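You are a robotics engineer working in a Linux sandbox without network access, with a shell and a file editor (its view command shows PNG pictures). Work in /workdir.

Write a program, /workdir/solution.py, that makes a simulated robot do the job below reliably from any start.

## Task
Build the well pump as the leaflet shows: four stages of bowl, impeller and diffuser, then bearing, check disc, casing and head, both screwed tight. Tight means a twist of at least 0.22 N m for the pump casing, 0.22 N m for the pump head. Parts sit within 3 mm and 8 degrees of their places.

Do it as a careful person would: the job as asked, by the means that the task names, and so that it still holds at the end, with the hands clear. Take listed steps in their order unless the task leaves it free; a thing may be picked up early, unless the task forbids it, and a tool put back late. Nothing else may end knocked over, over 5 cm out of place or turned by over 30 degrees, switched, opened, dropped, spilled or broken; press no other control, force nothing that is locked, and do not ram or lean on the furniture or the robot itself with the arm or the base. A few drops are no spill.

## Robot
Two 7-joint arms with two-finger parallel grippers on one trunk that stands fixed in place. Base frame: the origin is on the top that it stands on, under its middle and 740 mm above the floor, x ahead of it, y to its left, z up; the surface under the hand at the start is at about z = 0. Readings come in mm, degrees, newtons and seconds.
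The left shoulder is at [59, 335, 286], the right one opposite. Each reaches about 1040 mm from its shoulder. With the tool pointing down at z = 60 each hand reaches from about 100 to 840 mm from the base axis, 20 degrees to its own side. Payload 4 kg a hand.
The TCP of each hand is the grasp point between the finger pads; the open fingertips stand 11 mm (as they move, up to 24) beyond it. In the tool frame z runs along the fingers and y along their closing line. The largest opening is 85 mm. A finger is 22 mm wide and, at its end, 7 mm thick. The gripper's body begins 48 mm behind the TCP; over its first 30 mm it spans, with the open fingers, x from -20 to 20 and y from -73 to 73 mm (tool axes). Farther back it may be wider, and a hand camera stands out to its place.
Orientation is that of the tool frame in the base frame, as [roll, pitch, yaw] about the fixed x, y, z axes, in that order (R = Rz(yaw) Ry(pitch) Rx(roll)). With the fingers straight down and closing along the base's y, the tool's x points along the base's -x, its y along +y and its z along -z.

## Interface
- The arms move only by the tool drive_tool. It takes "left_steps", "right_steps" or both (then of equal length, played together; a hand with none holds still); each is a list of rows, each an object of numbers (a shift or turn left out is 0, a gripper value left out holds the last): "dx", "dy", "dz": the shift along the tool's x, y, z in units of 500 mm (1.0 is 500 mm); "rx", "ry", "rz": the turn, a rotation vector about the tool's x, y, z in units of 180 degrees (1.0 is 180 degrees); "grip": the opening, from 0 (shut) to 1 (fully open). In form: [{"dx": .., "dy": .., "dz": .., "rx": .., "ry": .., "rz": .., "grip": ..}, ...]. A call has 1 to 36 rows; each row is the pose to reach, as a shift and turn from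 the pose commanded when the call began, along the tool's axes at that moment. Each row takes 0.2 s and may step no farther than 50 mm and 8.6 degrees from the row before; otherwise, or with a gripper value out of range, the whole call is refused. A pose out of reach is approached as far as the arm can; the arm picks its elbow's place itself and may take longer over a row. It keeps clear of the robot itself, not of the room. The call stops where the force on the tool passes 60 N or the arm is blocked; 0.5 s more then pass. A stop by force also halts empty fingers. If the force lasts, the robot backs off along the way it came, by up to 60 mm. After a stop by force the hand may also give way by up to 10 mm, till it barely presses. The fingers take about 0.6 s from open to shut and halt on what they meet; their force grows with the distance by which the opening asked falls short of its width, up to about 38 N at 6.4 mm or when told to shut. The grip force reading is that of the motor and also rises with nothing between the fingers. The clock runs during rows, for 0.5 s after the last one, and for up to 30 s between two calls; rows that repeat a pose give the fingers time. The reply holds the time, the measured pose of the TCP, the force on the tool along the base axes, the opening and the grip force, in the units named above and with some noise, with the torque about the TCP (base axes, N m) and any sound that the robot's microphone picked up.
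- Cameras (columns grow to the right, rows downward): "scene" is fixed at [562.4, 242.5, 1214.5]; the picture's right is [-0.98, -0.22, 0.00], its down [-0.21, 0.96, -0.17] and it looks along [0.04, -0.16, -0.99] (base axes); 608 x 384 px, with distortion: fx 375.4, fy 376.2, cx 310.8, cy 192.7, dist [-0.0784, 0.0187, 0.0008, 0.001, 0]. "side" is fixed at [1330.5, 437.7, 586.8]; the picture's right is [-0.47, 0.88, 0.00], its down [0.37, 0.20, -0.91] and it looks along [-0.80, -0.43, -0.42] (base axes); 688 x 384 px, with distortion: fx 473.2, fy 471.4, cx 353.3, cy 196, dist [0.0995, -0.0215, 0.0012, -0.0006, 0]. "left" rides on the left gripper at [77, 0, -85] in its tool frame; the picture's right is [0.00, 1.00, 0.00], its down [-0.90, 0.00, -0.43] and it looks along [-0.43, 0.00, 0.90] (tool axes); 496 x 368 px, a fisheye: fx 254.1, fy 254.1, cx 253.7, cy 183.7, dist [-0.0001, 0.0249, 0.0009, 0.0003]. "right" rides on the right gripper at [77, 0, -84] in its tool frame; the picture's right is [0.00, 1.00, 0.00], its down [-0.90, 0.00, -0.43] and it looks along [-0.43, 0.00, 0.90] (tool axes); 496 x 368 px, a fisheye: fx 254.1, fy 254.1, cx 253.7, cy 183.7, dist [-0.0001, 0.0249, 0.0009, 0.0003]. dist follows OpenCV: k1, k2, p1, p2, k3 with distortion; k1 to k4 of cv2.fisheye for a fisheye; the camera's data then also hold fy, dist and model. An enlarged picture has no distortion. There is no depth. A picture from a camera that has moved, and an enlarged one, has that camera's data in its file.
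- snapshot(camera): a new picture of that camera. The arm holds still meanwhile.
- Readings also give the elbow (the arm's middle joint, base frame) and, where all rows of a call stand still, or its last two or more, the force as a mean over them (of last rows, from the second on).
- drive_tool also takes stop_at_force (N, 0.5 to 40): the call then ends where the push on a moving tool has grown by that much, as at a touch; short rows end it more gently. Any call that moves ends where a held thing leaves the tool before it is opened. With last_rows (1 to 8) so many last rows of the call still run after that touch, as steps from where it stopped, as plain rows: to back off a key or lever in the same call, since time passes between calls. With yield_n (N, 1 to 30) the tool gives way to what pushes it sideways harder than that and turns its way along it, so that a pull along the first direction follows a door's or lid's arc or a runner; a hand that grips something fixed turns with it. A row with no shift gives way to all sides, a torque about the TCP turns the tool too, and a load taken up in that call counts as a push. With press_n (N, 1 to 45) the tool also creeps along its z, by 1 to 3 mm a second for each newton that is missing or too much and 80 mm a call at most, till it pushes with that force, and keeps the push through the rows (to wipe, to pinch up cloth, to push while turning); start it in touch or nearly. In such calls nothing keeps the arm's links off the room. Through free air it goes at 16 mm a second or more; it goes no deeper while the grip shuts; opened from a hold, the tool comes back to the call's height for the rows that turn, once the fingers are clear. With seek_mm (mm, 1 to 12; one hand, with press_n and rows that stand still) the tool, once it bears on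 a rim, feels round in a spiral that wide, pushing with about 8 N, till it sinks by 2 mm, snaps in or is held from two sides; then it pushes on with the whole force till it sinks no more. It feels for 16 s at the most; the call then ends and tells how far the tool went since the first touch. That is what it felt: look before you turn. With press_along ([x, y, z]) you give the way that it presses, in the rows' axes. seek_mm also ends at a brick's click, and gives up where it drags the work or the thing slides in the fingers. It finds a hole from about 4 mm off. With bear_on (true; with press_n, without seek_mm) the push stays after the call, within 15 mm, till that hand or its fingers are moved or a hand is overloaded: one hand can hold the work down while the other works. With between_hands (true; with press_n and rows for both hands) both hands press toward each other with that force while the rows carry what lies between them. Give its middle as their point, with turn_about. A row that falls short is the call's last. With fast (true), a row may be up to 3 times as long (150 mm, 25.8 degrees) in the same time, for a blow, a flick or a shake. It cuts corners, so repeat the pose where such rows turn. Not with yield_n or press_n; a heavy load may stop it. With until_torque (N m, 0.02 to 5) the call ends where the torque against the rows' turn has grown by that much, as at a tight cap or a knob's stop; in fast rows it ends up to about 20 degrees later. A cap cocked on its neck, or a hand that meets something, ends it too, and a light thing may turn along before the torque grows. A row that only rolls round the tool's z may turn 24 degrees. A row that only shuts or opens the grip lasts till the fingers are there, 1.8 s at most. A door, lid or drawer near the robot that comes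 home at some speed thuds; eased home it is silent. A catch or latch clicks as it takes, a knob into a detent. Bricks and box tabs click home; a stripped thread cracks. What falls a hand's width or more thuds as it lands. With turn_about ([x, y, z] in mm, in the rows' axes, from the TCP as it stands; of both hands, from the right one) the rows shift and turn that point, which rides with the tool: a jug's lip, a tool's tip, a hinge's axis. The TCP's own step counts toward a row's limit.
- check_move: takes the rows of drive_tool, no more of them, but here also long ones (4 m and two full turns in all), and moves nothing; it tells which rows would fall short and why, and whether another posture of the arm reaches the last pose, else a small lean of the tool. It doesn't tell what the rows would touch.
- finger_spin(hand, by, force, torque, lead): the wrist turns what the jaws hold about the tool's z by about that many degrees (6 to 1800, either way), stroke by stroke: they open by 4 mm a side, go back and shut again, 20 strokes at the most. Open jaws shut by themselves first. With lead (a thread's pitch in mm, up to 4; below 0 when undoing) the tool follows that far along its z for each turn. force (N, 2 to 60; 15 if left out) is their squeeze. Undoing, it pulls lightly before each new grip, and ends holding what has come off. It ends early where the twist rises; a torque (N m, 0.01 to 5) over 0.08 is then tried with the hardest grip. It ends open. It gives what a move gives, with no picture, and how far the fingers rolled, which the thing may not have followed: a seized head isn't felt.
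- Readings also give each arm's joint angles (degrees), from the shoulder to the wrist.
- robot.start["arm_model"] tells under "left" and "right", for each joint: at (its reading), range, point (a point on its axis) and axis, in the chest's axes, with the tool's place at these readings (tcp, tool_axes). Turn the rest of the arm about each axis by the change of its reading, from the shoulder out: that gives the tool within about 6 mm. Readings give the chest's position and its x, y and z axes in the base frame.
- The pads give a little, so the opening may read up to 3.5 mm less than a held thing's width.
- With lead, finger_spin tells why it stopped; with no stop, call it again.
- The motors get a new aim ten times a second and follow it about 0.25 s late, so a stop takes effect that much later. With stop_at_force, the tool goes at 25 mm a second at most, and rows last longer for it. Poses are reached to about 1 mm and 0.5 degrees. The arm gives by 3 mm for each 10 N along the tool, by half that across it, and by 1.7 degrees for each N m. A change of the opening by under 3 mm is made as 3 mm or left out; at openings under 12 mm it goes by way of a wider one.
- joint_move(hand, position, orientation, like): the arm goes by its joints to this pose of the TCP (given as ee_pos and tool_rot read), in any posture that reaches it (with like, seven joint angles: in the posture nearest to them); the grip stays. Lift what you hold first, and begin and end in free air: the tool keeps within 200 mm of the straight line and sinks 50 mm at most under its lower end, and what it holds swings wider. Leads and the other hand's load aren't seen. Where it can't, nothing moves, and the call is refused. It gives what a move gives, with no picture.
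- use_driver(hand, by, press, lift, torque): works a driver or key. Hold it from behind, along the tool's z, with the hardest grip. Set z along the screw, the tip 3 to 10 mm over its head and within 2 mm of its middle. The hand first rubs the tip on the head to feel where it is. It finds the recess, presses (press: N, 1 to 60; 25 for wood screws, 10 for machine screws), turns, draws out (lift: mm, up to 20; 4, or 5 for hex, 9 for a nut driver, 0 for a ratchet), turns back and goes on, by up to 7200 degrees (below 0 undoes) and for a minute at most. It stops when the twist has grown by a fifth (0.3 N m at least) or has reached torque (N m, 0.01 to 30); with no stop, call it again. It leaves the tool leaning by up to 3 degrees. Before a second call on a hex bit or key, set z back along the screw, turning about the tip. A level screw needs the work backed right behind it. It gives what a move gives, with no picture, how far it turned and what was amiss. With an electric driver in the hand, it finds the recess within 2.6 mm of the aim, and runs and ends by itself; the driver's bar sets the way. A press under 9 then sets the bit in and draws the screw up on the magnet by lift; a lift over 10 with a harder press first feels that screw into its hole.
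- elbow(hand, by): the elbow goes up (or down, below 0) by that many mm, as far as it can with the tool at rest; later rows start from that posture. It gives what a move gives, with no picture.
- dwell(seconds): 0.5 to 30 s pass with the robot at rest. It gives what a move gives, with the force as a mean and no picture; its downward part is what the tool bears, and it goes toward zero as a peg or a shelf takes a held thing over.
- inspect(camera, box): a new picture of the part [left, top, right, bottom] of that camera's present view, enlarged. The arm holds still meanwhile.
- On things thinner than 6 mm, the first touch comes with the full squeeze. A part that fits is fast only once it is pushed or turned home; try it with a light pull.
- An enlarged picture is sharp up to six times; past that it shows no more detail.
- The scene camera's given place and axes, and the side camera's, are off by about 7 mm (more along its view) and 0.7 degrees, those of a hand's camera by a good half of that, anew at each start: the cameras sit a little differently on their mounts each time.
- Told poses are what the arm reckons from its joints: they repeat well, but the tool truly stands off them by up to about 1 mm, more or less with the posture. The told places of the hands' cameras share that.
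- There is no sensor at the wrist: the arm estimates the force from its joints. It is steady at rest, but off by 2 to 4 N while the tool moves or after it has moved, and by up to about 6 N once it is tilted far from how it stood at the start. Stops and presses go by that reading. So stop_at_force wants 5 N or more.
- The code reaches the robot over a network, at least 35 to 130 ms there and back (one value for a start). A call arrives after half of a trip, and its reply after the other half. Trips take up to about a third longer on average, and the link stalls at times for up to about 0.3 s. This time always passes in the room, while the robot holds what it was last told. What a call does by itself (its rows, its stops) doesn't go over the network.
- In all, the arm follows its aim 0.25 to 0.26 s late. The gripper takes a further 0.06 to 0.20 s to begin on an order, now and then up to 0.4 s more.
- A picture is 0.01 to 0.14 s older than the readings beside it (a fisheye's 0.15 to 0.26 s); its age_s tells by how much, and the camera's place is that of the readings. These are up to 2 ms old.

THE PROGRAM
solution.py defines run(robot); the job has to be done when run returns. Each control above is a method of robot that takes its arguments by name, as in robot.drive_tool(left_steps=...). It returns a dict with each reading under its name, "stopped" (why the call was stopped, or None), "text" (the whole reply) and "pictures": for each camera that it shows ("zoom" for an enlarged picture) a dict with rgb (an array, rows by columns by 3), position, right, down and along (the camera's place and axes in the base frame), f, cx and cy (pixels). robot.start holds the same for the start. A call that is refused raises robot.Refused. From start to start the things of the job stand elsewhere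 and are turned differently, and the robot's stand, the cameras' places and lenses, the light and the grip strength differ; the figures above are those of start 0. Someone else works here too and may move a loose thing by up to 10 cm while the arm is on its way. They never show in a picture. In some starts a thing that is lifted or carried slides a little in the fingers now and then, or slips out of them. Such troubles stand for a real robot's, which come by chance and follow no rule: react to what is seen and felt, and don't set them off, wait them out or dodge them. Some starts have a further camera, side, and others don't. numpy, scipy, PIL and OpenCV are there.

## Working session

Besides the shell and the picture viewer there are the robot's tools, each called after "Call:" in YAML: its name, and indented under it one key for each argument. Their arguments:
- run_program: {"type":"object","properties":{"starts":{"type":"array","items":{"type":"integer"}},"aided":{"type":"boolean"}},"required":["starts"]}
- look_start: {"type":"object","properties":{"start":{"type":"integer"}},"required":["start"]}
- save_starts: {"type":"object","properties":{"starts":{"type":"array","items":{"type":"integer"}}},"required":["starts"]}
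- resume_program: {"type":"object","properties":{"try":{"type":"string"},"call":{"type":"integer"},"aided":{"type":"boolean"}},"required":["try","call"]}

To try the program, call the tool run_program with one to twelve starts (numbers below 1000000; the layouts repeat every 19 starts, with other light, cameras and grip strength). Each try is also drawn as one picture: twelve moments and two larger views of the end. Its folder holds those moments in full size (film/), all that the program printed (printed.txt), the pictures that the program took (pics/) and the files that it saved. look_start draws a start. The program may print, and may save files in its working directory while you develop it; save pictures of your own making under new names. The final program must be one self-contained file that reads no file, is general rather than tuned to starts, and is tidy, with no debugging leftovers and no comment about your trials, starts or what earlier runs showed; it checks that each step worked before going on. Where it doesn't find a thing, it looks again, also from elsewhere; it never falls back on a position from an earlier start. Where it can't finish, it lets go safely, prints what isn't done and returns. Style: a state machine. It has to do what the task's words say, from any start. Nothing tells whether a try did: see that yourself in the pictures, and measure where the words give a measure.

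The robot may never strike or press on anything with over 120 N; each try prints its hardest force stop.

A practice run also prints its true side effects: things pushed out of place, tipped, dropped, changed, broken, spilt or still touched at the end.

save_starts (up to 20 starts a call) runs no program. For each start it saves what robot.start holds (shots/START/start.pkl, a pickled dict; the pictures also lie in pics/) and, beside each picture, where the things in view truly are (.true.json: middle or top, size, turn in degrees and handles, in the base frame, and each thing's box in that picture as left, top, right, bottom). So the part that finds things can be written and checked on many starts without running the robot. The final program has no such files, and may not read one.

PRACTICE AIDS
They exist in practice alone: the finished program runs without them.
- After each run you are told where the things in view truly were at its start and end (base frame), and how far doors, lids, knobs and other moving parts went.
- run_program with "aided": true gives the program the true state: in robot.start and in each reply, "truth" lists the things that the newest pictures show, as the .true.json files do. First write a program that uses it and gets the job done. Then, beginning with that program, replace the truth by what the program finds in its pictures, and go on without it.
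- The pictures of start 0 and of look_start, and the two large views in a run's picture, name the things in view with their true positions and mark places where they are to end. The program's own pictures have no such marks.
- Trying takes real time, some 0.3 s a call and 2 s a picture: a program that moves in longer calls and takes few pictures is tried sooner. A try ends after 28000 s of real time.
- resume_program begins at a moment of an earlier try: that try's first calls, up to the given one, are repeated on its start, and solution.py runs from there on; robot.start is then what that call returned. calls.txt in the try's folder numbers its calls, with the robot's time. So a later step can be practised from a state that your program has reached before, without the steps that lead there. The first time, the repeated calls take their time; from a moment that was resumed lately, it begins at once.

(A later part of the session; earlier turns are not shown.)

```bash
cd /workdir; cat dev/p1_geom.py dev/p2_view.py dev/p4_room.py dev/dbg.py dev/x_base.py dev/e11.py; cat lg; cat tmp/lib.py
```

```text
"""Builds the well pump: four stages, bearing, check disc, casing and head.

The hands work leaning, with their cameras on the upper side.  The shaft then
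passes beside the palm, so each part is carried right down to its seat, and the
camera looks straight down on what is held.  Lengths are in mm, angles in degrees.
"""
from contextlib import suppress
from dataclasses import dataclass, replace
from itertools import product

import cv2
import numpy as np
from scipy.ndimage import gaussian_filter1d
from scipy.optimize import least_squares
from scipy.spatial.transform import Rotation

X, Y, UP = np.eye(3)


# ---------------------------------------------------------------- geometry

def norm(v):
    return float(np.linalg.norm(v))


def unit(v):
    return v / np.linalg.norm(v, axis=-1, keepdims=True)


def wrap(angle, period=360.0):
    return (angle + period / 2) % period - period / 2


def heading(angle):
    """The level unit vector(s) at these bearings."""
    a = np.radians(angle)
    return np.stack([np.cos(a), np.sin(a), np.zeros_like(a)], -1)


def bearing(v):
    return float(np.degrees(np.arctan2(v[1], v[0])))


def at_height(p, z):
    return np.array([p[0], p[1], z], float)


def turn(vector):
    """The rotation matrix of a rotation vector."""
    return Rotation.from_rotvec(vector, degrees=True).as_matrix()


def turn_of(matrix):
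    return Rotation.from_matrix(matrix).as_rotvec(degrees=True)


def tool_axes(az, lean):
    """Tool axes with the fingers leaning toward bearing az and the camera on that side."""
    forward, side = heading(az), heading(az - 90.0)
    c, s = np.cos(np.radians(lean)), np.sin(np.radians(lean))
    return np.column_stack([c * forward + s * UP, side, s * forward - c * UP])


@dataclass(frozen=True)
class Pose:
    """A place of the TCP; az is not wrapped, so it also tells which way the wrist is wound."""
    p: np.ndarray
    az: float
    lean: float

    @property
    def axes(self):
        return tool_axes(self.az, self.lean)

    def shifted(self, by):
        return replace(self, p=self.p + by)

    def raised_to(self, z):
        return replace(self, p=at_height(self.p, z))


def finger_tip(gap):
    """How far the fingertips stand beyond the TCP at this opening."""
    return np.sqrt(57.0 ** 2 - (gap / 2 - 5.5) ** 2) - 32.3


def finger_drop(gap, lean):
    """How far the lowest corner of the fingers lies under the TCP."""
    c, s, _ = heading(lean)
    return 11 * abs(s) + finger_tip(gap) * c


class Chain:
    """The kinematics of one arm."""

    def __init__(self, start, side):
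        model = start["arm_model"][side]
        chest, origin = np.array(start["chest axes"], float).T, np.array(start["chest position"], float)
        self.zero, self.range = np.array(model["at"]), np.array(model["range"])
        self.points = np.array(model["point"]) @ chest.T + origin
        self.axes = unit(np.array(model["axis"]) @ chest.T)
        self.skew = np.cross(np.eye(3)[None], self.axes[:, None])
        self.skew2 = self.skew @ self.skew
        self.tcp, self.tool = chest @ model["tcp"] + origin, chest @ np.array(model["tool_axes"]).T
        self.shoulder = at_height(self.points[0], self.points[1, 2])

    def forward(self, q):
        """The TCP, the tool's axes, and a point on each joint with that joint's axis."""
        a = np.radians(q - self.zero)[:, None, None]
        turns = np.eye(3) + np.sin(a) * self.skew + (1 - np.cos(a)) * self.skew2
        r, t = np.eye(3), np.zeros(3)
        points, axes = np.empty((7, 3)), np.empty((7, 3))
        for i in range(7):
            points[i], axes[i] = r @ self.points[i] + t, r @ self.axes[i]
            r = r @ turns[i]
            t = points[i] - r @ self.points[i]
        return r @ self.tcp + t, r @ self.tool, points, axes

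    def path(self, start, goal, step):
        """Evenly spaced poses after the start, up to the goal, on an arc round the shoulder."""
        ends = np.array([(norm((pose.p - self.shoulder)[:2]), bearing(pose.p - self.shoulder),
                          pose.p[2], pose.az, pose.lean) for pose in (start, goal)])
        out, swing, up, az, lean = ends[1] - ends[0]
        length = norm([out, np.radians(swing) * ends[:, 0].max(), up])
        count = int(max(1, np.ceil(length / step), np.ceil(np.hypot(az, lean) / 8)))
        return [Pose(at_height(self.shoulder + radius * heading(angle), z), az, lean)
                for radius, angle, z, az, lean in np.linspace(*ends, count + 1)[1:]]

    def follow(self, q, pose):
        """The joints after a short step to the pose, with the least joint motion; None if it fails."""
        goal = pose.axes
        for _ in range(8):
            tcp, tool, points, axes = self.forward(q)
            error = np.concatenate([(pose.p - tcp) / 300, np.cross(tool.T, goal.T).sum(0) / 2])
            if norm(error) < 0.006:
                return q
            jacobian = np.vstack([np.cross(axes, tcp - points).T / 300, axes.T])
            q = q + np.degrees(jacobian.T @ np.linalg.solve(jacobian @ jacobian.T + 1e-3 * np.eye(6), error))
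        return None

    def slack(self, q):
        """The least distance of a joint from its end; an elbow near straight counts as at its end."""
        return min((q - self.range[:, 0]).min(), (self.range[:, 1] - q).min(), q[3] - 12.0)

    def body(self, q, gap):
        """Balls [x, y, z, radius] that cover the pads (first six), the hand, the wrist and the links."""
        tcp, tool, points, _ = self.forward(q)
        tip, y = finger_tip(gap), gap / 2
        half = [(6, y + 3.5, tip - 5, 6), (-6, y + 3.5, tip - 5, 6), (0, y + 6, tip - 22, 11),
                (0, y + 14, tip - 45, 16), (0, y / 2 + 32, -46, 17), (0, 52, -68, 22), (0, 18, -70, 23),
                (45, 22, -155, 32)]
        hand = np.array([(x, s * y, z, r) for x, y, z, r in half for s in (1, -1)]
                        + [(82, 0, -96, 22), (0, 0, -112, 42), (0, 0, -155, 46), (0, 0, -205, 46),
                           (0, 0, -255, 48), (0, 0, -309, 55)])
        hand[:, :3] = hand[:, :3] @ tool.T + tcp
        links = np.vstack([np.linspace(points[5], points[3], 6)[1:], np.linspace(points[3], self.shoulder, 7)[1:]])
        return np.vstack([hand, np.column_stack([links, [50, 50, 50, 55, 68, 55, 52, 52, 52, 55, 65]])])
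# ---------------------------------------------------------------- pictures

@dataclass(frozen=True)
class View:
    """A picture with the place, the axes (right, down, along) and the lens of its camera."""
    rgb: np.ndarray
    p: np.ndarray
    axes: np.ndarray
    focal: np.ndarray
    middle: np.ndarray
    model: str
    dist: list

    @classmethod
    def of(cls, picture):
        u, _, vt = np.linalg.svd(np.array([picture[k] for k in ("right", "down", "along")], float))
        return cls(np.asarray(picture["rgb"], np.float32), np.array(picture["position"], float), u @ vt,
                   np.array([picture["f"], picture.get("fy", picture["f"])]),
                   np.array([picture["cx"], picture["cy"]]), picture.get("model"), picture.get("dist"))

    @property
    def size(self):
        return np.array(self.rgb.shape[1::-1])

    def corrected(self, mount):
        """The view from where the camera really sits; mount is its shift and turn in its own axes."""
        return replace(self, p=self.p + self.axes.T @ mount[:3], axes=turn(mount[3:]) @ self.axes)

    def project(self, points):
        v = (points - self.p) @ self.axes.T
        if self.model == "fisheye":
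            r = np.maximum(np.hypot(v[..., 0], v[..., 1]), 1e-9)
            t = np.arctan2(r, v[..., 2])
            xy = v[..., :2] * (t / r * np.polyval([*self.dist[3::-1], 1.0], t * t))[..., None]
        else:
            xy = v[..., :2] / np.maximum(v[..., 2:], 1e-3)
            if self.model:
                k1, k2, _, _, k3 = self.dist
                xy = xy * np.polyval([k3, k2, k1, 1.0], np.minimum((xy * xy).sum(-1, keepdims=True), 2.0))
        return xy * self.focal + self.middle

    def sample(self, points):
        """The colours at a grid of points, and which of the points the picture shows."""
        pixels = self.project(points).astype(np.float32)
        shown = ((pixels >= 1) & (pixels <= self.size - 2)).all(-1)
        return cv2.remap(self.rgb, np.clip(pixels, -9, 9999), None, cv2.INTER_LINEAR), shown

    def box_round(self, point, radius):
        """The square of the picture that holds a ball round the point."""
        half = min(max(radius / norm(point - self.p) * self.focal[0], 31), self.size[1] / 2 - 1)
        middle = np.clip(self.project(point), half, self.size - 1 - half)
        return [int(v) for v in (*(middle - half), *(middle + half))]



# ---------------------------------------------------------------- the room

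LEAFLET_WIDTH, LEAFLET_HEIGHT, LEAFLET_LEAN, WALL_BEHIND_LEAFLET = 430.0, 255.0, 34.0, 205.0


@dataclass
class Leaflet:
    """The middle of the leaflet's lower edge, and the level directions into it and into the wall."""
    foot: np.ndarray
    back: np.ndarray
    wall: np.ndarray

    def distance(self, points):
        """How far the points are from the leaflet and from the wall behind it."""
        v = points - self.foot
        depth, across = v @ self.back, np.abs(v @ np.cross(UP, self.back))
        slope = np.radians(LEAFLET_LEAN)
        card = np.max([v[..., 2] * np.sin(slope) - depth * np.cos(slope), across - LEAFLET_WIDTH / 2,
                       v[..., 2] - LEAFLET_HEIGHT, -depth], axis=0)
        return np.minimum(card, WALL_BEHIND_LEAFLET - v @ self.wall)


def upright(p, radius, height):
    """A cylinder [middle, axis, radius, half length] that stands on the table."""
    return np.concatenate([at_height(p, height / 2), UP, [radius, height / 2]])


def cylinder_distance(points, cylinders):
    """The distance of each point from the nearest cylinder."""
    v = points[:, None] - cylinders[:, :3]
    along = (v * cylinders[:, 3:6]).sum(-1)
    out = np.sqrt(np.maximum((v * v).sum(-1) - along ** 2, 0)) - cylinders[:, 6]
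    beyond = np.abs(along) - cylinders[:, 7]
    outside = np.hypot(np.maximum(out, 0), np.maximum(beyond, 0))
    return (outside + np.minimum(np.maximum(out, beyond), 0)).min(1)
import time as _t, pickle as _pk, os as _os
np.set_printoptions(precision=1, suppress=True, linewidth=220)
_LOG = open('log.txt', 'w'); _J = [None]; _last = {}; _FITS = []; _N = [0, 0]
def _log(*a): print(f"[{_N[0]} {_last.get('time', 0):.0f}s]", *a, file=_LOG, flush=True)
class _Spy:
    def __init__(s, r): s._r = r; s.start = r.start; s.Refused = r.Refused
    def __getattr__(s, k):
        f = getattr(s._r, k)
        def g(**kw):
            r = f(**kw); _N[0] += 1; _last.update({k: v for k, v in r.items() if k != 'pictures'})
            if r.get('pictures') and k in ('snapshot', 'inspect'): _N[1] += 1
            ex = [l for l in r['text'].split('\n') if not l.startswith(('left_', 'right_', 'chest', 'time', 'Picture', 'picture')) and 'as was asked' not in l and 'joints allow' not in l and 'so far' not in l and l.strip()]
            if ex and k not in ('snapshot', 'inspect'): _log('   text', k, str(ex)[:300])
            return r
        return g
def _wrap_state(name):
    f = getattr(Job, name)
    def g(self):
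        a = self.arm; _log(name, 18 - len(self.steps), self.steps and self.kind.name, a.side[0], a.p, f'az {a.pose.az:.0f} lean {a.pose.lean:.0f} gap {a.gap}')
        t = _t.process_time()
        try: r = f(self)
        except Exception as e: _log('   !!', repr(e)[:250], self.arm.p, self.arm.gap, self.arm.q); raise
        if name == 'choose' and self.pick: k = self.pick; _log('   pick', k.start.arm.side, k.part.p, k.part.kind.name, f'az {k.az:.0f} lean {k.lean} up {k.hold.lean:.0f} cpu {_t.process_time() - t:.1f}')
        if name == 'calibrate': _log('   cal', *[(a.mount.round(2).tolist(), a.pump.round(2).tolist(), round(a.shaft_yaw, 2)) for a in self.arms], self.room.leaflet)
        if name == 'survey': _log('   parts', [(p.kind.name[:4], int(p.p[0]), int(p.p[1])) for p in self.room.parts])
        return r
    g.__name__ = name; setattr(Job, name, g)
for _n in 'find_pump calibrate survey search choose approach grasp carry insert check tighten finish put_down recover give_up inspect_pump look_closer look_for_lost probe push_home'.split():
    if hasattr(Job, _n): _wrap_state(_n)
def _keep(tag, view, **kw):
    _FITS.append(dict(tag=tag, call=_N[0], state=_J[0] and len(_J[0].steps), view=dict(p=view.p, axes=view.axes, focal=view.focal, middle=view.middle, model=view.model, dist=view.dist), png=cv2.imencode('.png', view.rgb.astype(np.uint8))[1], truth=_last.get('truth'), arm=(_J[0].arm.p, _J[0].arm.axes, _J[0].arm.gap), **kw))
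    with open('fits.pkl', 'ab') as f: _pk.dump(_FITS.pop(), f)
def _near(name, p):
    c = [t for t in _last.get('truth') or [] if name in t['name']]
    return [(t['centre'], t['yaw'], t['tilt']) for t in sorted(c, key=lambda t: norm(np.array(t['centre']) - p))[:1]]
_fr = fit_round
def fit_round(view, kind, p, axes, *a, **k):
    import sys
    r = _fr(view, kind, p, axes, *a, **k); tag = sys._getframe(1).f_code.co_name
    if tag == 'fit_posture': return r
    _log('   fit', tag, kind.name, r[0], 'd', (r[0] - p) @ axes, 't', turn_of(axes.T @ r[1]), f'share {r[2]:.2f}', _near(kind.name, r[0]))
    _keep(tag, view, kind=kind.name, p0=p, axes0=axes, out=r, args=(a, k) if tag != 'approach' else None); return r
_fp = fit_posture
def fit_posture(view, part):
    r = _fp(view, part); _log('   posture', part.kind.name, part.p, '->', r.p, f'yaw {r.yaw:.0f} tilt {r.tilt:.0f} score {r.score:.2f}', _near(part.kind.name, r.p))
    _keep('posture', view, kind=part.kind.name, p0=part.p, yaw0=part.yaw, out=(r.p, r.yaw, r.tilt, r.score)); return r
_send = Arm.send
def _s2(self, origin, axes, poses, *a, **k):
    q0 = self.q; r = _send(self, origin, axes, poses, *a, **k)
    if len(poses) > 4 and not r:
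        with open('moves.pkl', 'ab') as f: _pk.dump((self.side, q0, [(p.p, p.az, p.lean) for p in poses], self.q, _N[0]), f)
    return r
Arm.send = _s2
_cal = calibrate
def calibrate(*a):
    r = _cal(*a); _log(f'   share {r[3]:.2f} views {len(a[0])}'); return r
_feel = Arm.feel
def _f2(self, shift, force, step):
    r = _feel(self, shift, force, step); j = _J[0]
    if r or j.hold: _log('   feel', shift[2].round(1), force, r, 'F', self.force, 'part', j.hold and self.pump is not None and j.hold.frame(self)[0] - self.pump)
    return r
Arm.feel = _f2
_notice = Room.notice
def _n2(self, view, middle, reach, missing=None):
    old = list(self.parts); _notice(self, view, middle, reach, missing)
    _log('   traces' if missing else '   seen', [(p.kind.name[:4], int(p.p[0]), int(p.p[1]), round(float(p.score), 2)) for p in self.parts if p not in old and (not missing or p.kind is missing)])
    _keep('notice', view, middle=middle, reach=reach, balls=self.screens(), leaflet=self.leaflet and (self.leaflet.foot, self.leaflet.back, self.leaflet.wall))
Room.notice = _n2
def run(robot):
    t = _t.time(); _J[0] = j = Job(_Spy(robot)); j.run(); _log('end', _N, f'real {_t.time() - t:.0f}s cpu {_t.process_time():.0f}')

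_run = Arm.run
def _r2(self, poses, gap=None):
    _run(self, poses, gap)
    if len(poses) == 2 and _J[0].hold and _J[0].hold.kind is IMPELLER and poses[0] is poses[1]: _PUSH.append(f'{_J[0].height:.0f}/{self.force[2]:.0f}/{norm(self.force[:2]):.0f}')
    elif _PUSH: _log('   push', *_PUSH); _PUSH.clear()
_PUSH = []; Arm.run = _r2
import numpy as np
from scipy.spatial.transform import Rotation as Ro
np.set_printoptions(precision=2, suppress=True, linewidth=200)
class H:
    def __init__(s, robot, side):
        s.r, s.side = robot, side; s.read(robot.start); s.cp, s.cR = s.p.copy(), s.R.copy(); s.p0, s.R0 = s.p.copy(), s.R.copy()
    def read(s, r):
        k = s.side; s.p = np.array(r[k+'_ee_pos']); s.R = Ro.from_euler('xyz', r[k+'_tool_rot'], degrees=True).as_matrix()
        s.F = np.array(r[k+'_ft_force']); s.T = np.array(r[k+'_torque']); s.gap = r[k+'_finger_gap']; s.rep = r
    def show(s, tag):
        print(tag, 'dp', s.p - s.p0, 'dR', Ro.from_matrix(s.R @ s.R0.T).as_rotvec(degrees=True), 'F', s.F, 'T', s.T, 'gap', s.gap, (s.rep.get('stopped') or '')[:60])
    def go(s, tag, d, n=1, rv=(0, 0, 0), rest=0, grip=None, **o):
        rows = []
        for i in list(range(1, n + 1)) + [n] * rest:
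            v = s.cR.T @ np.array(d, float) * i / n / 500; w = s.cR.T @ np.array(rv, float) * i / n / 180
            rows.append(dict(zip(('dx','dy','dz','rx','ry','rz'), map(float, [*v, *w]))))
            if grip is not None: rows[-1]['grip'] = grip / 85
        s.read(s.r.drive_tool(**{s.side + '_steps': rows}, **o))
        if s.rep['stopped'] or 'yield_n' in o or 'press_n' in o: s.cp, s.cR = s.p.copy(), s.R.copy()
        else: s.cp = s.cp + d; s.cR = Ro.from_rotvec(rv, degrees=True).as_matrix() @ s.cR
        s.show(tag)
        return s.rep['stopped']
def tr(robot, name, cam='scene'):
    T = robot.snapshot(camera=cam).get('truth') or []
    print('  truth', [(t['centre'], t['yaw'], t['tilt']) for t in T if name in t['name'] and t['centre'][2] > 30])
def run(robot):
    _J[0] = j = Job(_Spy(robot)); robot = j.robot; rng = np.random.default_rng(int(abs(robot.start['left_ee_pos'][0]) * 10))
    j.find_pump(); j.calibrate(); j.survey()
    def things():
        return robot.snapshot(camera='scene')['truth']
    K = [BOWL, IMPELLER, DIFFUSER, DISC, HEAD, BEARING, CASING]
    for n in range(30):
        kind = [BOWL, IMPELLER, DIFFUSER, DISC, HEAD, BEARING, BOWL, DIFFUSER, IMPELLER, CASING][n % 10]
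        if not any(p.kind is kind for p in j.room.parts): continue
        j.steps = [(kind, 100)]; j.misses = 0; st = j.choose
        try:
            while st.__name__ not in ('carry', 'search'): st = st()
            if st.__name__ == 'search': continue
            arm = j.arm; h = j.hold
            _, part = plan_put_down(j.room, Stance.now(arm), h, 100)
            goal = h.aloft(h.on_table(part.p, part.yaw))
            if kind is CASING: goal = replace(goal, lean=goal.lean + rng.uniform(0, 80))
            poses = arm.chain.path(arm.pose, goal, 45)[:34]; k = max(len(poses) - 3, 0)
            rows = []
            for i, pose in enumerate(poses + [goal]):
                nb = [*(arm.pose.axes.T @ (pose.p - arm.pose.p) / 500), *(turn_of(arm.pose.axes.T @ pose.axes) / 180)]
                rows.append(dict(zip(("dx", "dy", "dz", "rx", "ry", "rz"), map(float, nb)), grip=1.0 if i >= k else 0.0))
            arm.read(robot.drive_tool(**{arm.side + '_steps': rows})); arm.adopt(); j.hold = None
            robot.dwell(seconds=3); at = arm.p.copy()
            known = [p.p for p in j.room.parts if p.kind is kind] + _odd
            j.go_if_clear(arm.over(at, 420, arm.radial(at), 30), 85); v = arm.look(); T = list(_last['truth']) + things()
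            c = [t for t in T if kind.name in t['name'] and all(norm((np.array(t['centre']) - q)[:2]) > 25 for q in known)]
            if not c: _log('DROP', kind.name, 'lost'); continue
            t = min(c, key=lambda t: norm((np.array(t['centre']) - at)[:2])); p = np.array(t['centre'])
            _log('DROP', kind.name, t['centre'], t['yaw'], t['tilt'], 'dist', round(norm((p - at)[:2])))
            j.look_round()
            if j.go_if_clear(arm.over(p, 240, arm.radial(p), 30), 85):
                j.look_round(); v = arm.look(p, 50 if kind is not CASING else 100); _keep('drop', v, kind=kind.name, t=t)
            j.room.parts = [q for q in j.room.parts if norm((q.p - p)[:2]) > 30]
            if t['tilt'] < 5 or kind is CASING and abs(t['tilt'] - 90) < 5: j.room.parts.append(Part(kind, at_height(p, 0), t['yaw'], 0.5))
            else: _odd.append(p); j.room.parts.append(Part(replace(HEAD, name='odd', height=40), at_height(p, 0), 0, 0.5))
        except Exception as e:
            _log('EXC', repr(e)[:100]); j.hold = None
            try: j.arm.adopt(); j.arm.grip(85); j.arm.park()
            except Exception: pass
    for a in j.arms: a.park()
    j.survey()
_odd = []
#!/usr/bin/env python3
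import sys,re,ast
w=int(sys.argv[2]) if len(sys.argv)>2 else 170
for l in open(f'/workdir/runs/{sys.argv[1]}/log.txt'):
    l=l.rstrip()
    if '   seen [' in l and len(sys.argv)<4: continue
    if '   text ' in l:
        l=re.sub(r'''"(left|right) joints allow[^"]*",? ?|'hardest press[^']*',? ?|'stops so far[^']*',? ?''','',l)
        if l.endswith('[]'): continue
    print(re.sub(r' +',' ',l)[:w])
import sys,json,glob,pickle,importlib.util,numpy as np,cv2
np.set_printoptions(precision=1,suppress=True,linewidth=200)
def mod(*files):
    import types
    m=types.ModuleType('sol'); sys.modules['sol']=m
    src=''.join(open('/workdir/dev/'+f).read()+'\n\n' for f in files); open('/workdir/tmp/_m.py','w').write(src)
    exec(compile(src,'/workdir/tmp/_m.py','exec'),m.__dict__); return m
def pic(f):
    f=f.replace('.png','').replace('.json',''); z=json.load(open(f+'.json')); z['rgb']=cv2.imread(f+'.png')[:,:,::-1]; return z
def pics(run,pat='*'): return sorted(f for f in glob.glob(f'/workdir/runs/{run}/pics/{pat}.png'))
def truth(s):
    th={}
    for f in glob.glob(f'/workdir/shots/{s%19}/pics/*.true.json'):
        for t in json.load(open(f))['things']: th[(t['name'],tuple(t['centre']))]=t
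    return list(th.values())
def start(s): return pickle.load(open(f'/workdir/shots/{s%19}/start.pkl','rb'))
def sheet(ims,cols,out='/workdir/tmp/a.png',scale=1):
    h=max(i.shape[0] for i in ims); w=max(i.shape[1] for i in ims); rows=-(-len(ims)//cols); M=np.zeros((rows*h,cols*w,3),np.uint8)
    for k,i in enumerate(ims):
        i=np.clip(i,0,255).astype(np.uint8); i=i if i.ndim==3 else np.dstack([i]*3)
        M[k//cols*h:k//cols*h+i.shape[0],k%cols*w:k%cols*w+i.shape[1]]=i
    if scale!=1: M=cv2.resize(M,None,fx=scale,fy=scale,interpolation=cv2.INTER_AREA)
    cv2.imwrite(out,M[:,:,::-1])
def full():
    return mod('p1_geom.py','p0_kinds.py','p2_view.py','p3_arm.py','p4_room.py','p5_map.py','p6_fit.py','p7_plan.py','p8_job.py')
def fits(S,run):
    out=[]
    with open(f'/workdir/runs/{run}/fits.pkl','rb') as f:
        while True:
            try: d=pickle.load(f)
            except EOFError: return out
            d['run']=run; out.append(d)
def view(S,d): return S.View(cv2.imdecode(d['png'],1).astype(np.float32),**d['view'])
def kinds(S): return {k.name:k for k in (S.BOWL,S.IMPELLER,S.DIFFUSER,S.BEARING,S.DISC,S.HEAD,S.CASING)}
def dots(v,pts,im=None,col=(255,0,255)):
    im=v.rgb.astype(np.uint8).copy() if im is None else im
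    for q in v.project(pts): cv2.circle(im,(int(q[0]+.5),int(q[1]+.5)),1,col,-1)
    return im
def label(im,t): cv2.putText(im,t,(4,18),0,0.6,(255,255,0),2); return im
def overlay(S,d,v=None):
    v=v or view(S,d); k=kinds(S)[d['kind']]; O=np.vstack([S.circle(*e,count=24) for e in k.circles])
    return label(dots(v,S.placed(O,*d['out'][:2])[:,0]),f"{d['run'][:3]}/{d['run'][9:]} c{d['call']} {d['tag']} {d['out'][2]:.2f}")
```

```bash
cd /workdir; cat dev/p5_map.py dev/p6_fit.py
```

```text
# ---------------------------------------------------------------- finding things on the table

class TableMap:
    """A square of a picture laid flat on the table, in tones against the table's own colour."""

    def __init__(self, view, middle, reach, balls, leaflet=None, cell=2.0):
        steps = np.arange(-reach, reach + 1, cell)
        self.view, self.cell = view, cell
        self.points = at_height(middle, 10) + np.stack(np.meshgrid(steps, steps, [0], indexing="ij"), -1)[:, :, 0]
        self.colours, self.shown = view.sample(self.points)
        rays = unit(self.points - view.p)
        self.shown &= rays[..., 2] < -0.68
        for ball in balls:
            v = ball[:3] - view.p
            if norm(v) > ball[3] + 20:
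                self.shown &= rays @ v < np.sqrt(v @ v - ball[3] ** 2)
        for height in np.arange(0, min(view.p[2], 260), 40) if leaflet else ():
            self.shown &= leaflet.distance(view.p + rays * ((height - view.p[2]) / rays[..., 2:])) > 8
        table = np.median(self.colours[self.shown], 0) if self.shown.any() else np.zeros(3)
        filled = np.where(self.shown[..., None], self.colours, table).astype(np.uint8)
        local, close = (cv2.resize(cv2.medianBlur(filled[::5, ::5].copy(), size), self.shown.shape) for size in (21, 11))
        cast = tones(local, 128.0)[..., 1:]
        self.shown &= np.abs(cast - 0.05).max(2) < 0.2
        if self.shown.any():
            self.shown &= np.abs(cast - np.median(cast[self.shown], 0)).max(2) < 0.1
        self.broad_tone = tones(self.colours, local)
        self.tone = np.dstack([tones(self.colours, close)[..., 0], self.broad_tone[..., 1:]])

    def like(self, ranges, broad=False):
        """Where lightness, chroma and hue lie within the ranges; lightness against the near or the broad surroundings."""
        light, red, yellow = np.moveaxis(self.broad_tone if broad else self.tone, -1, 0)
        values = light, np.hypot(red, yellow), np.degrees(np.arctan2(yellow, red))
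        return np.all([between(v, *limits) for v, limits in zip(values, ranges)], 0) & self.shown

    def match(self, mask, size, inside, around):
        """By how much the mask fills one shape more than another; both are functions of x and y."""
        steps = np.arange(-np.ceil(size / self.cell), np.ceil(size / self.cell) + 1) * self.cell
        x, y = np.meshgrid(steps, steps, indexing="ij")
        kernel = inside(x, y) / inside(x, y).sum() - around(x, y) / around(x, y).sum()
        return cv2.filter2D(mask.astype(np.float32), -1, kernel, borderType=cv2.BORDER_CONSTANT)

    def match_turned(self, mask, size, inside, around, yaws, where=lambda yaw: 1):
        """The best match of shapes that may be turned: its score, place and yaw."""
        best = (-1.0, None, None)
        for yaw in yaws:
            c, s, _ = heading(yaw)
            score = self.match(mask(yaw), size, *(lambda x, y, f=f: f(c * x + s * y, c * y - s * x) for f in (inside, around)))
            score *= where(yaw)
            if score.max() > best[0]:
                best = score.max(), self.points.reshape(-1, 3)[score.argmax()], float(yaw)
        return best

    def foot(self, point, height):
        """The spot under a thing that shows at this point of the map and has its middle at this height."""
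        return (self.view.p + (point - self.view.p) * (self.view.p[2] - height) / (self.view.p[2] - 10)) * (1, 1, 0)

    def near(self, p, radius):
        return np.linalg.norm(self.points[..., :2] - p[:2], axis=2) < radius

    def bare(self, part):
        """Whether the map shows nothing but table where the part was."""
        radius = part.kind.radius + 10
        tone = self.tone[self.near(part.p, radius) & self.shown]
        if len(tone) < 2.9 * (radius / self.cell) ** 2:
            return False
        return np.percentile(np.abs(tone - np.median(tone, 0)).max(1), 92) < 0.07 and abs(tone[:, 0].mean()) < 0.3

    def stands_out(self, point, radius):
        """The contrast against the table that a round part's rim reaches on nearly all sides."""
        radii = radius + np.array([-8, -6, -4, -2, 0, 2, 8, 11, 14])
        cells = (point - self.points[0, 0] + heading(np.arange(0.0, 360, 10))[:, None] * radii[:, None]) / self.cell
        cells = cells[..., 1::-1].astype(np.float32)
        shown = cv2.remap(self.shown.astype(np.uint8), cells, None, cv2.INTER_NEAREST)[:, :7].all(1)
        if shown.mean() < 0.65:
            return 0.0
        tone = cv2.remap(self.tone, cells, None, cv2.INTER_LINEAR)[shown]
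        face = np.median(tone[:, :4], (0, 1))
        along = tone @ face / max(norm(face), 1e-6)
        return np.percentile(along[:, :6].max(1) - np.maximum(along[:, 6:].min(1), 0), 12) / max(norm(face), 0.2)

    def casing(self):
        """The lying casing, if any: a patch of its size whose shading runs in straight bands."""
        light = cv2.GaussianBlur(tones(self.colours, 128.0)[..., 0], (0, 0), 0.8)
        grey = cv2.erode(self.like(CASING.tone).astype(np.uint8), np.ones((3, 3)))
        slope = np.stack([*np.gradient(light), 0 * light], -1)

        def bands(yaw):
            return grey * np.clip((np.abs(slope @ heading(yaw + 90)) - 3 * np.abs(slope @ heading(yaw))) / 0.02, 0, 1)

        score, point, yaw = self.match_turned(bands, 110, lambda x, y: outside(x, y, 62, 30) < 0,
                                              lambda x, y: between(outside(x, y, 68, 28), 10, 30), range(0, 180, 6))
        return [Part(CASING, self.foot(point, 28), yaw, 90, score)] if score > 0.3 else []

    def parts(self):
        """The loose parts in view; the kinds that are surest to tell claim their spots first."""
        found = []
        for kind in (IMPELLER, DISC, BEARING, HEAD, CASING, DIFFUSER, BOWL):
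            if kind is CASING:
                found += self.casing()
                continue
            r = kind.radius
            score = self.match(self.like(kind.tone), r + 20, lambda x, y: between(np.hypot(x, y), 0.45 * r, r),
                               lambda x, y: between(np.hypot(x, y), r + 8, r + 18))
            while score.max() > 0.45:
                point = self.points.reshape(-1, 3)[score.argmax()]
                part = Part(kind, self.foot(point, 0.6 * kind.height), score=score.max())
                if all(other.distance(part.p) > 15 for other in found) and self.stands_out(point, r) > 0.36:
                    found.append(part)
                score[self.near(point, 2 * r)] = 0
        return found

    def traces(self, kind, known):
        """Patches of the kind's tone outside the known cylinders: maybe such a part, in an unusual posture."""
        mask = self.like(kind.tone, broad=True)
        if kind is CASING:
            mask &= np.abs(self.broad_tone[..., 0]) > 0.2
        mask = cv2.morphologyEx(mask.astype(np.uint8), cv2.MORPH_OPEN, np.ones((3, 3))) > 0
        for height in (10, 25):
            mask[mask] = cylinder_distance(self.foot(self.points[mask], height) + height * UP, known) > 6
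        r, found = kind.radius, []
        score = self.match(mask, r + 30, lambda x, y: np.hypot(x, y) < r, lambda x, y: between(np.hypot(x, y), r + 15, r + 28))
        while score.max() > 0.2 and len(found) < 2:
            point = self.points.reshape(-1, 3)[score.argmax()]
            found.append(Part(kind, self.foot(point, 0.6 * kind.height), score=score.max() / 3))
            score[self.near(point, 3 * r)] = 0
        return found

    def plate(self):
        """The green plate with the brass base on it: score, place and yaw."""
        green = self.like((ANY, (0.15, 9), (130, 180))) | self.like((ANY, (0.15, 9), (-180, -160)))
        return self.match_turned(lambda yaw: green, 110, lambda x, y: (outside(x, y, 60, 50) < 0) & (np.hypot(x, y) > 32),
                                 lambda x, y: between(outside(x, y, 60, 50), 5, 20), range(0, 180, 6))

    def leaflet(self, pump, plate_yaw):
        """The leaflet, from the edge of its paper that faces the pump; the wall is square to the plate."""
        table = np.median(self.colours[self.near(pump, 300)], 0)
        tone = tones(self.colours, table)
        paper = (tone[..., 0] > 0.15) & (np.abs(tone[..., 1:]) < 0.12).all(2)
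        half = LEAFLET_WIDTH / 2
        score, point, yaw = self.match_turned(
            lambda yaw: paper, half + 50, lambda x, y: outside(x - 25, y, 25, half) < 0,
            lambda x, y: between(outside(x - 25, y, 25, half), 0, 30) & (x < 30), range(0, 360, 3),
            where=lambda yaw: (self.points - pump) @ heading(yaw) > 120)
        return score, Leaflet(self.foot(point, 0), heading(yaw), heading(yaw + wrap(plate_yaw - yaw, 90)))


def tones(colours, table):
    r, g, b = np.moveaxis((colours + 8.0) / (table + 8.0), -1, 0)
    light = (r + g + b) / 3
    return np.stack([np.log(light), (r - g) / light, (g - b) / light], -1).astype(np.float32)


def between(x, low, high):
    return (x >= low) & (x <= high)


def outside(x, y, half_x, half_y):
    return np.maximum(np.abs(x) - half_x, np.abs(y) - half_y)
# ---------------------------------------------------------------- fitting outlines to close-up pictures
# An outline is an array of points (n, 2, 3): each place with the direction across the edge there.

def circle(radius, height, count=60):
    normals = heading(np.arange(count) * 360 / count)
    return np.stack([radius * normals + height * UP, normals], 1)


def polygon(distances, half_lengths, height, count):
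    """The sides of a polygon, the first facing along x."""
    sides = []
    for i, (distance, half) in enumerate(zip(distances, half_lengths)):
        normal = heading(i * 360 / len(distances))
        points = distance * normal + height * UP + np.linspace(-half, half, count)[:, None] * np.cross(UP, normal)
        sides.append(np.stack([points, 0 * points + normal], 1))
    return np.vstack(sides)


def hexagon(across, height):
    return polygon([across / 2] * 6, [0.21 * across] * 6, height, 7)


def placed(outline, p, axes):
    return outline @ axes.T + np.stack([p, np.zeros(3)])


def edge_strength(view, outline, offsets, blur, light=1.0):
    """How fast the colour changes across each point of the outline, at these offsets from it."""
    colours, shown = view.sample(outline[:, :1] + outline[:, 1:] * offsets[:, None])
    step = offsets[1] - offsets[0]
    slope = gaussian_filter1d(tones(colours, 128.0) * (light, 1, 1), blur / step, axis=1, order=1) / step
    return np.linalg.norm(slope, axis=2) * shown.all(1)[:, None]


def fit_outlines(scene, x, expected, spread, reaches, light=1.0):
    """Adjusts x until the outlines lie on the nearest edges; scene(x) gives (view, outline) pairs.

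    Returns x, which keeps to the expected values within their spread, and the share of the points that fit.
    """
    for reach in reaches:
        offsets, marks = np.linspace(-1.5 * reach, 1.5 * reach, 61), []
        for view, outline in scene(x):
            strength = edge_strength(view, outline, offsets, max(0.2, reach / 8), light)
            best = (strength * np.exp(-0.5 * (offsets / reach) ** 2))[:, 1:-1].argmax(1) + 1
            left, peak, right = (strength[np.arange(len(best)), best + i] for i in (-1, 0, 1))
            found = offsets[best] + 0.025 * reach * np.clip((left - right) / (left - 2 * peak + right - 1e-9), -1, 1)
            points, normals = outline[:, 0], outline[:, 1]
            pixels = view.project(points + normals * found[:, None])
            across = view.project(points + normals * (found[:, None] + 1)) - pixels
            marks.append((pixels, across / (across ** 2).sum(1, keepdims=True), peak > 0.02))

        def misses(x):
            return np.concatenate([((view.project(outline[:, 0]) - pixels) * across).sum(1)[seen]
                                   for (view, outline), (pixels, across, seen) in zip(scene(x), marks)])

        def residuals(x):
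            miss = misses(x) * 4 / reach
            return np.concatenate([miss / np.sqrt(1 + miss ** 2) * np.sqrt(60 / max(len(miss), 60)),
                                   (x - expected) / spread])

        x = least_squares(residuals, x, method="lm", max_nfev=150).x
    return x, (np.abs(misses(x)) < reach / 2).sum() / sum(len(seen) for _, _, seen in marks)


def contrast(view, outlines, width):
    """For each point of the outlines, how clearly the colours differ this far to its two sides (0 to 1)."""
    inner, outer = (tones(view.sample(outlines[:, :, 0] + outlines[:, :, 1] * side)[0], 128.0)
                    for side in (-width, width))
    return np.minimum(np.linalg.norm(inner - outer, axis=2) / 0.2, 1)


def grid(step, *reaches):
    """Shifts that fill a box; each reach is a vector from its middle to one of its faces."""
    shares = np.meshgrid(*[np.linspace(-1, 1, 2 * int(np.ceil(norm(reach) / step)) + 1) for reach in reaches])
    return np.stack(shares, -1).reshape(-1, len(reaches)) @ np.array(reaches, float)


def shifted(outline, shifts):
    return outline + np.stack([shifts, 0 * shifts], 1)[:, None]


def fit_round(view, kind, p, axes, shifts, spread, gap=np.inf):
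    """A part near the given frame, tried at the shifts: its place, its axes and the share of its edges that fit.

    spread tells how far it may be off along its three axes and tilted about the first two.
    Fingers that stand a gap apart along the second axis hide what lies beyond them.
    """
    outline = np.vstack([circle(*edge) for edge in kind.circles])
    if kind is CASING:
        outline = np.vstack([outline, flanks((view.p - p) @ axes)])
    outline = outline[np.abs(outline[:, 0, 1]) < gap / 2]
    first = shifts[contrast(view, shifted(placed(outline, p, axes), shifts), 0.5).sum(1).argmax()] @ axes

    def frame(x):
        return p + axes @ x[:3], axes @ turn([x[3], x[4], 0])

    x, share = fit_outlines(lambda x: [(view, placed(outline, *frame(x)))], np.append(first, [0, 0]),
                            np.zeros(5), np.array(spread), (1.0, 0.7, 0.5))
    return *frame(x), share


def bore_twist(view, p, axes):
    """How the impeller's hexagonal bore is turned in its frame, from the directions of the edges round it."""
    x, y = np.meshgrid(*[np.arange(-6, 6, 0.1)] * 2, indexing="ij")
    colours, _ = view.sample(p + np.dstack([x, y, 0 * x + IMPELLER.height]) @ axes.T)
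    along_x, along_y = np.gradient(cv2.GaussianBlur(tones(colours, 128.0), (0, 0), 2.0), axis=(0, 1))
    slope = along_x + 1j * along_y
    on_rim = between(np.abs((slope.conj() * (x + 1j * y)[..., None]).real) / (np.abs(slope) + 1e-9), 3.7, 4.9)
    votes = np.minimum(np.abs(slope), 0.05) * on_rim * (np.hypot(x, y) < 5.5)[..., None] * np.exp(6j * np.angle(slope))
    return float(np.degrees(np.angle(votes.sum())) / 6)


def flanks(eye):
    """The two sides of the upright casing as they show from this point."""
    normals = heading(bearing(eye) + np.array([1, -1]) * np.degrees(np.arccos(27.6 / max(norm(eye[:2]), 28))))
    return np.array([(27.6 * normal + z * UP, normal) for normal in normals for z in np.linspace(88, 128, 30)])


def fit_lying_casing(view, part):
    """The casing as it shows from above if it lies on the table."""
    arc = np.radians(np.linspace(-65, 65, 20))
    ends = [((68 * s, 28 * np.sin(a), 28 + 28 * np.cos(a)), (s, 0, 0)) for s in (1, -1) for a in arc]
    sides = [((x, 27.9 * s, 31), (0, s, 0)) for s in (1, -1) for x in np.linspace(-62, 62, 20)]
    outline = np.array(ends + sides)
    shifts, tries = grid(2.5, CASING.doubt * X, CASING.doubt * Y), []
    for yaw in part.yaw + np.arange(-9, 10, 3):
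        scores = contrast(view, shifted(placed(outline, part.p, turn(yaw * UP)), shifts), 1.6).sum(1)
        tries.append((scores.max(), *(part.p + shifts[scores.argmax()])[:2], yaw))
    x = np.array(max(tries)[1:])
    x, share = fit_outlines(lambda x: [(view, placed(outline, at_height(x, 0), turn(x[2] * UP)))], x, x,
                            np.full(3, 5.0), (2.5, 1.5))
    return Part(CASING, at_height(x, 0), x[2], 90, share)


def silhouette(part, eye):
    """The edges of the part's cylinders that show from this point."""
    eye, edges = (eye - part.underside) @ part.axes, []
    for radius, low, high in part.kind.shape:
        edges += [(point, np.cross(UP, normal)) for z in (low, high) for point, normal in circle(radius, z, int(2 * radius))]
        if norm(eye[:2]) > radius:
            sides = heading(bearing(eye) + np.array([1, -1]) * np.degrees(np.arccos(radius / norm(eye[:2]))))
            edges += [(radius * side + z * UP, UP) for side in sides for z in np.arange(low + 1.5, high, 3)]
    points, tangents = np.moveaxis(np.array(edges), 1, 0)
    rays = unit(eye - points)
    steps = points[:, None] + rays[:, None] * np.arange(1, 40, 3)[:, None]
    solid = np.array([upright((0, 0), radius, high - low) + low * np.eye(8)[2] for radius, low, high in part.kind.shape])
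    shown = cylinder_distance(steps.reshape(-1, 3), solid).reshape(len(points), -1).min(1) > -0.05
    return np.stack([points, unit(np.cross(tangents, rays))], 1)[shown]


def fit_tilted(view, part, shifts):
    """The part at about its tilt, tried at the shifts and all yaws; scored by the share of its edges that show."""
    kind, tries, is_level = part.kind, [], part.tilt % 180 == 0
    for yaw in range(0, 1 if is_level else 360, 15):
        guess = replace(part, yaw=yaw)
        scores = contrast(view, shifted(guess.placed(silhouette(guess, view.p)), shifts), 2.0).mean(1)
        tries.append((scores.max(), *(part.p + shifts[scores.argmax()]), yaw, part.tilt))
    x = expected = np.array(max(tries)[1:])
    for reach in (3.0, 2.0, 1.2):
        outline = silhouette(Part(kind, x[:3], *x[3:]), view.p)
        x, _ = fit_outlines(lambda x: [(view, Part(kind, x[:3], *x[3:]).placed(outline))], x, expected,
                            np.array([20, 20, 6, 30, 0.05 if is_level else 10]), (reach,))
    part = Part(kind, x[:3], *x[3:])
    return replace(part, score=contrast(view, part.placed(outline)[None], 0.6).mean())


def fit_posture(view, part):
    """Where and how the part lies, with the share of its edges that fit as its score.

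    One that is nearly level counts as level, and as raised if it leans on something.
    """
    kind, spot = part.kind, at_height(part.p, 0)
    box = kind.doubt * X, kind.doubt * Y
    if kind is CASING:
        fits = [fit_lying_casing(view, part)]
    else:
        p, _, share = fit_round(view, kind, spot, np.eye(3), grid(0.7, *box), (20, 20, 0.05, 0.05, 0.05))
        fits = [Part(kind, at_height(p, 0), score=share)]
    if fits[0].score < 0.85:
        fits += [fit_tilted(view, Part(kind, spot, 0.0, tilt), grid(2.0, *box)) for tilt in kind.tilts]
    best = max(fits, key=lambda fit: fit.score + (0.05 if fit is fits[0] else 0))
    if abs(best.tilt) < 45:
        upturned = bool(kind.marked) and not shows_top(view, best)
        best = replace(best, p=at_height(best.p, best.cylinder[2] - kind.height / 2), tilt=180 * upturned)
    elif len(kind.shape) == 1 and abs(wrap(best.yaw - part.yaw)) > 90:
        best = replace(best, yaw=best.yaw + 180, tilt=180 - best.tilt)
    return replace(best, p=at_height(best.p, best.p[2] if best.p[2] > 4.5 else 0), measured=True)


def shows_top(view, part):
    """Whether the face that looks up is the part's upper one, which is not plain."""
    x, y = np.meshgrid(*[np.arange(-25, 25, 0.25)] * 2)
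    colours, _ = view.sample(part.underside + np.dstack([x, y, 0 * x + part.kind.circles[0][1]]) @ part.axes.T)
    slope = np.gradient(cv2.GaussianBlur(tones(colours, 128.0), (0, 0), 1.2), 0.25, axis=(0, 1))
    return np.percentile(np.linalg.norm(slope, axis=(0, 3))[between(np.hypot(x, y), *part.kind.marked)], 85) > 0.1


PLATE = polygon([60, 50, 60, 50], [42, 52, 42, 52], 5.6, 20)
BRASS, SHAFT = circle(28.05, 54.5), hexagon(8, 172.7)


def calibrate(views, pump, yaw):
    """From views above the bare base: the camera's mount, the pump's place and turn, and the share that fits."""
    x = expected = np.array([0, 0, 0, 0, 0, 0, pump[0], pump[1], yaw], float)
    for outline, reaches in ((PLATE, (14, 8, 4)), (np.vstack([PLATE, BRASS]), (3, 2)),
                             (np.vstack([PLATE, BRASS, SHAFT]), (1.5, 1, 0.7))):
        def scene(x, outline=outline):
            return [(view.corrected(x[:6]), placed(outline, at_height(x[6:], 0), turn(x[8] * UP))) for view in views]

        x, share = fit_outlines(scene, x, expected, np.array([6, 6, 6, 0.6, 0.6, 0.6, 50, 50, 50]), reaches, light=0.3)
    return x[:6], at_height(x[6:], 0), x[8], share
```

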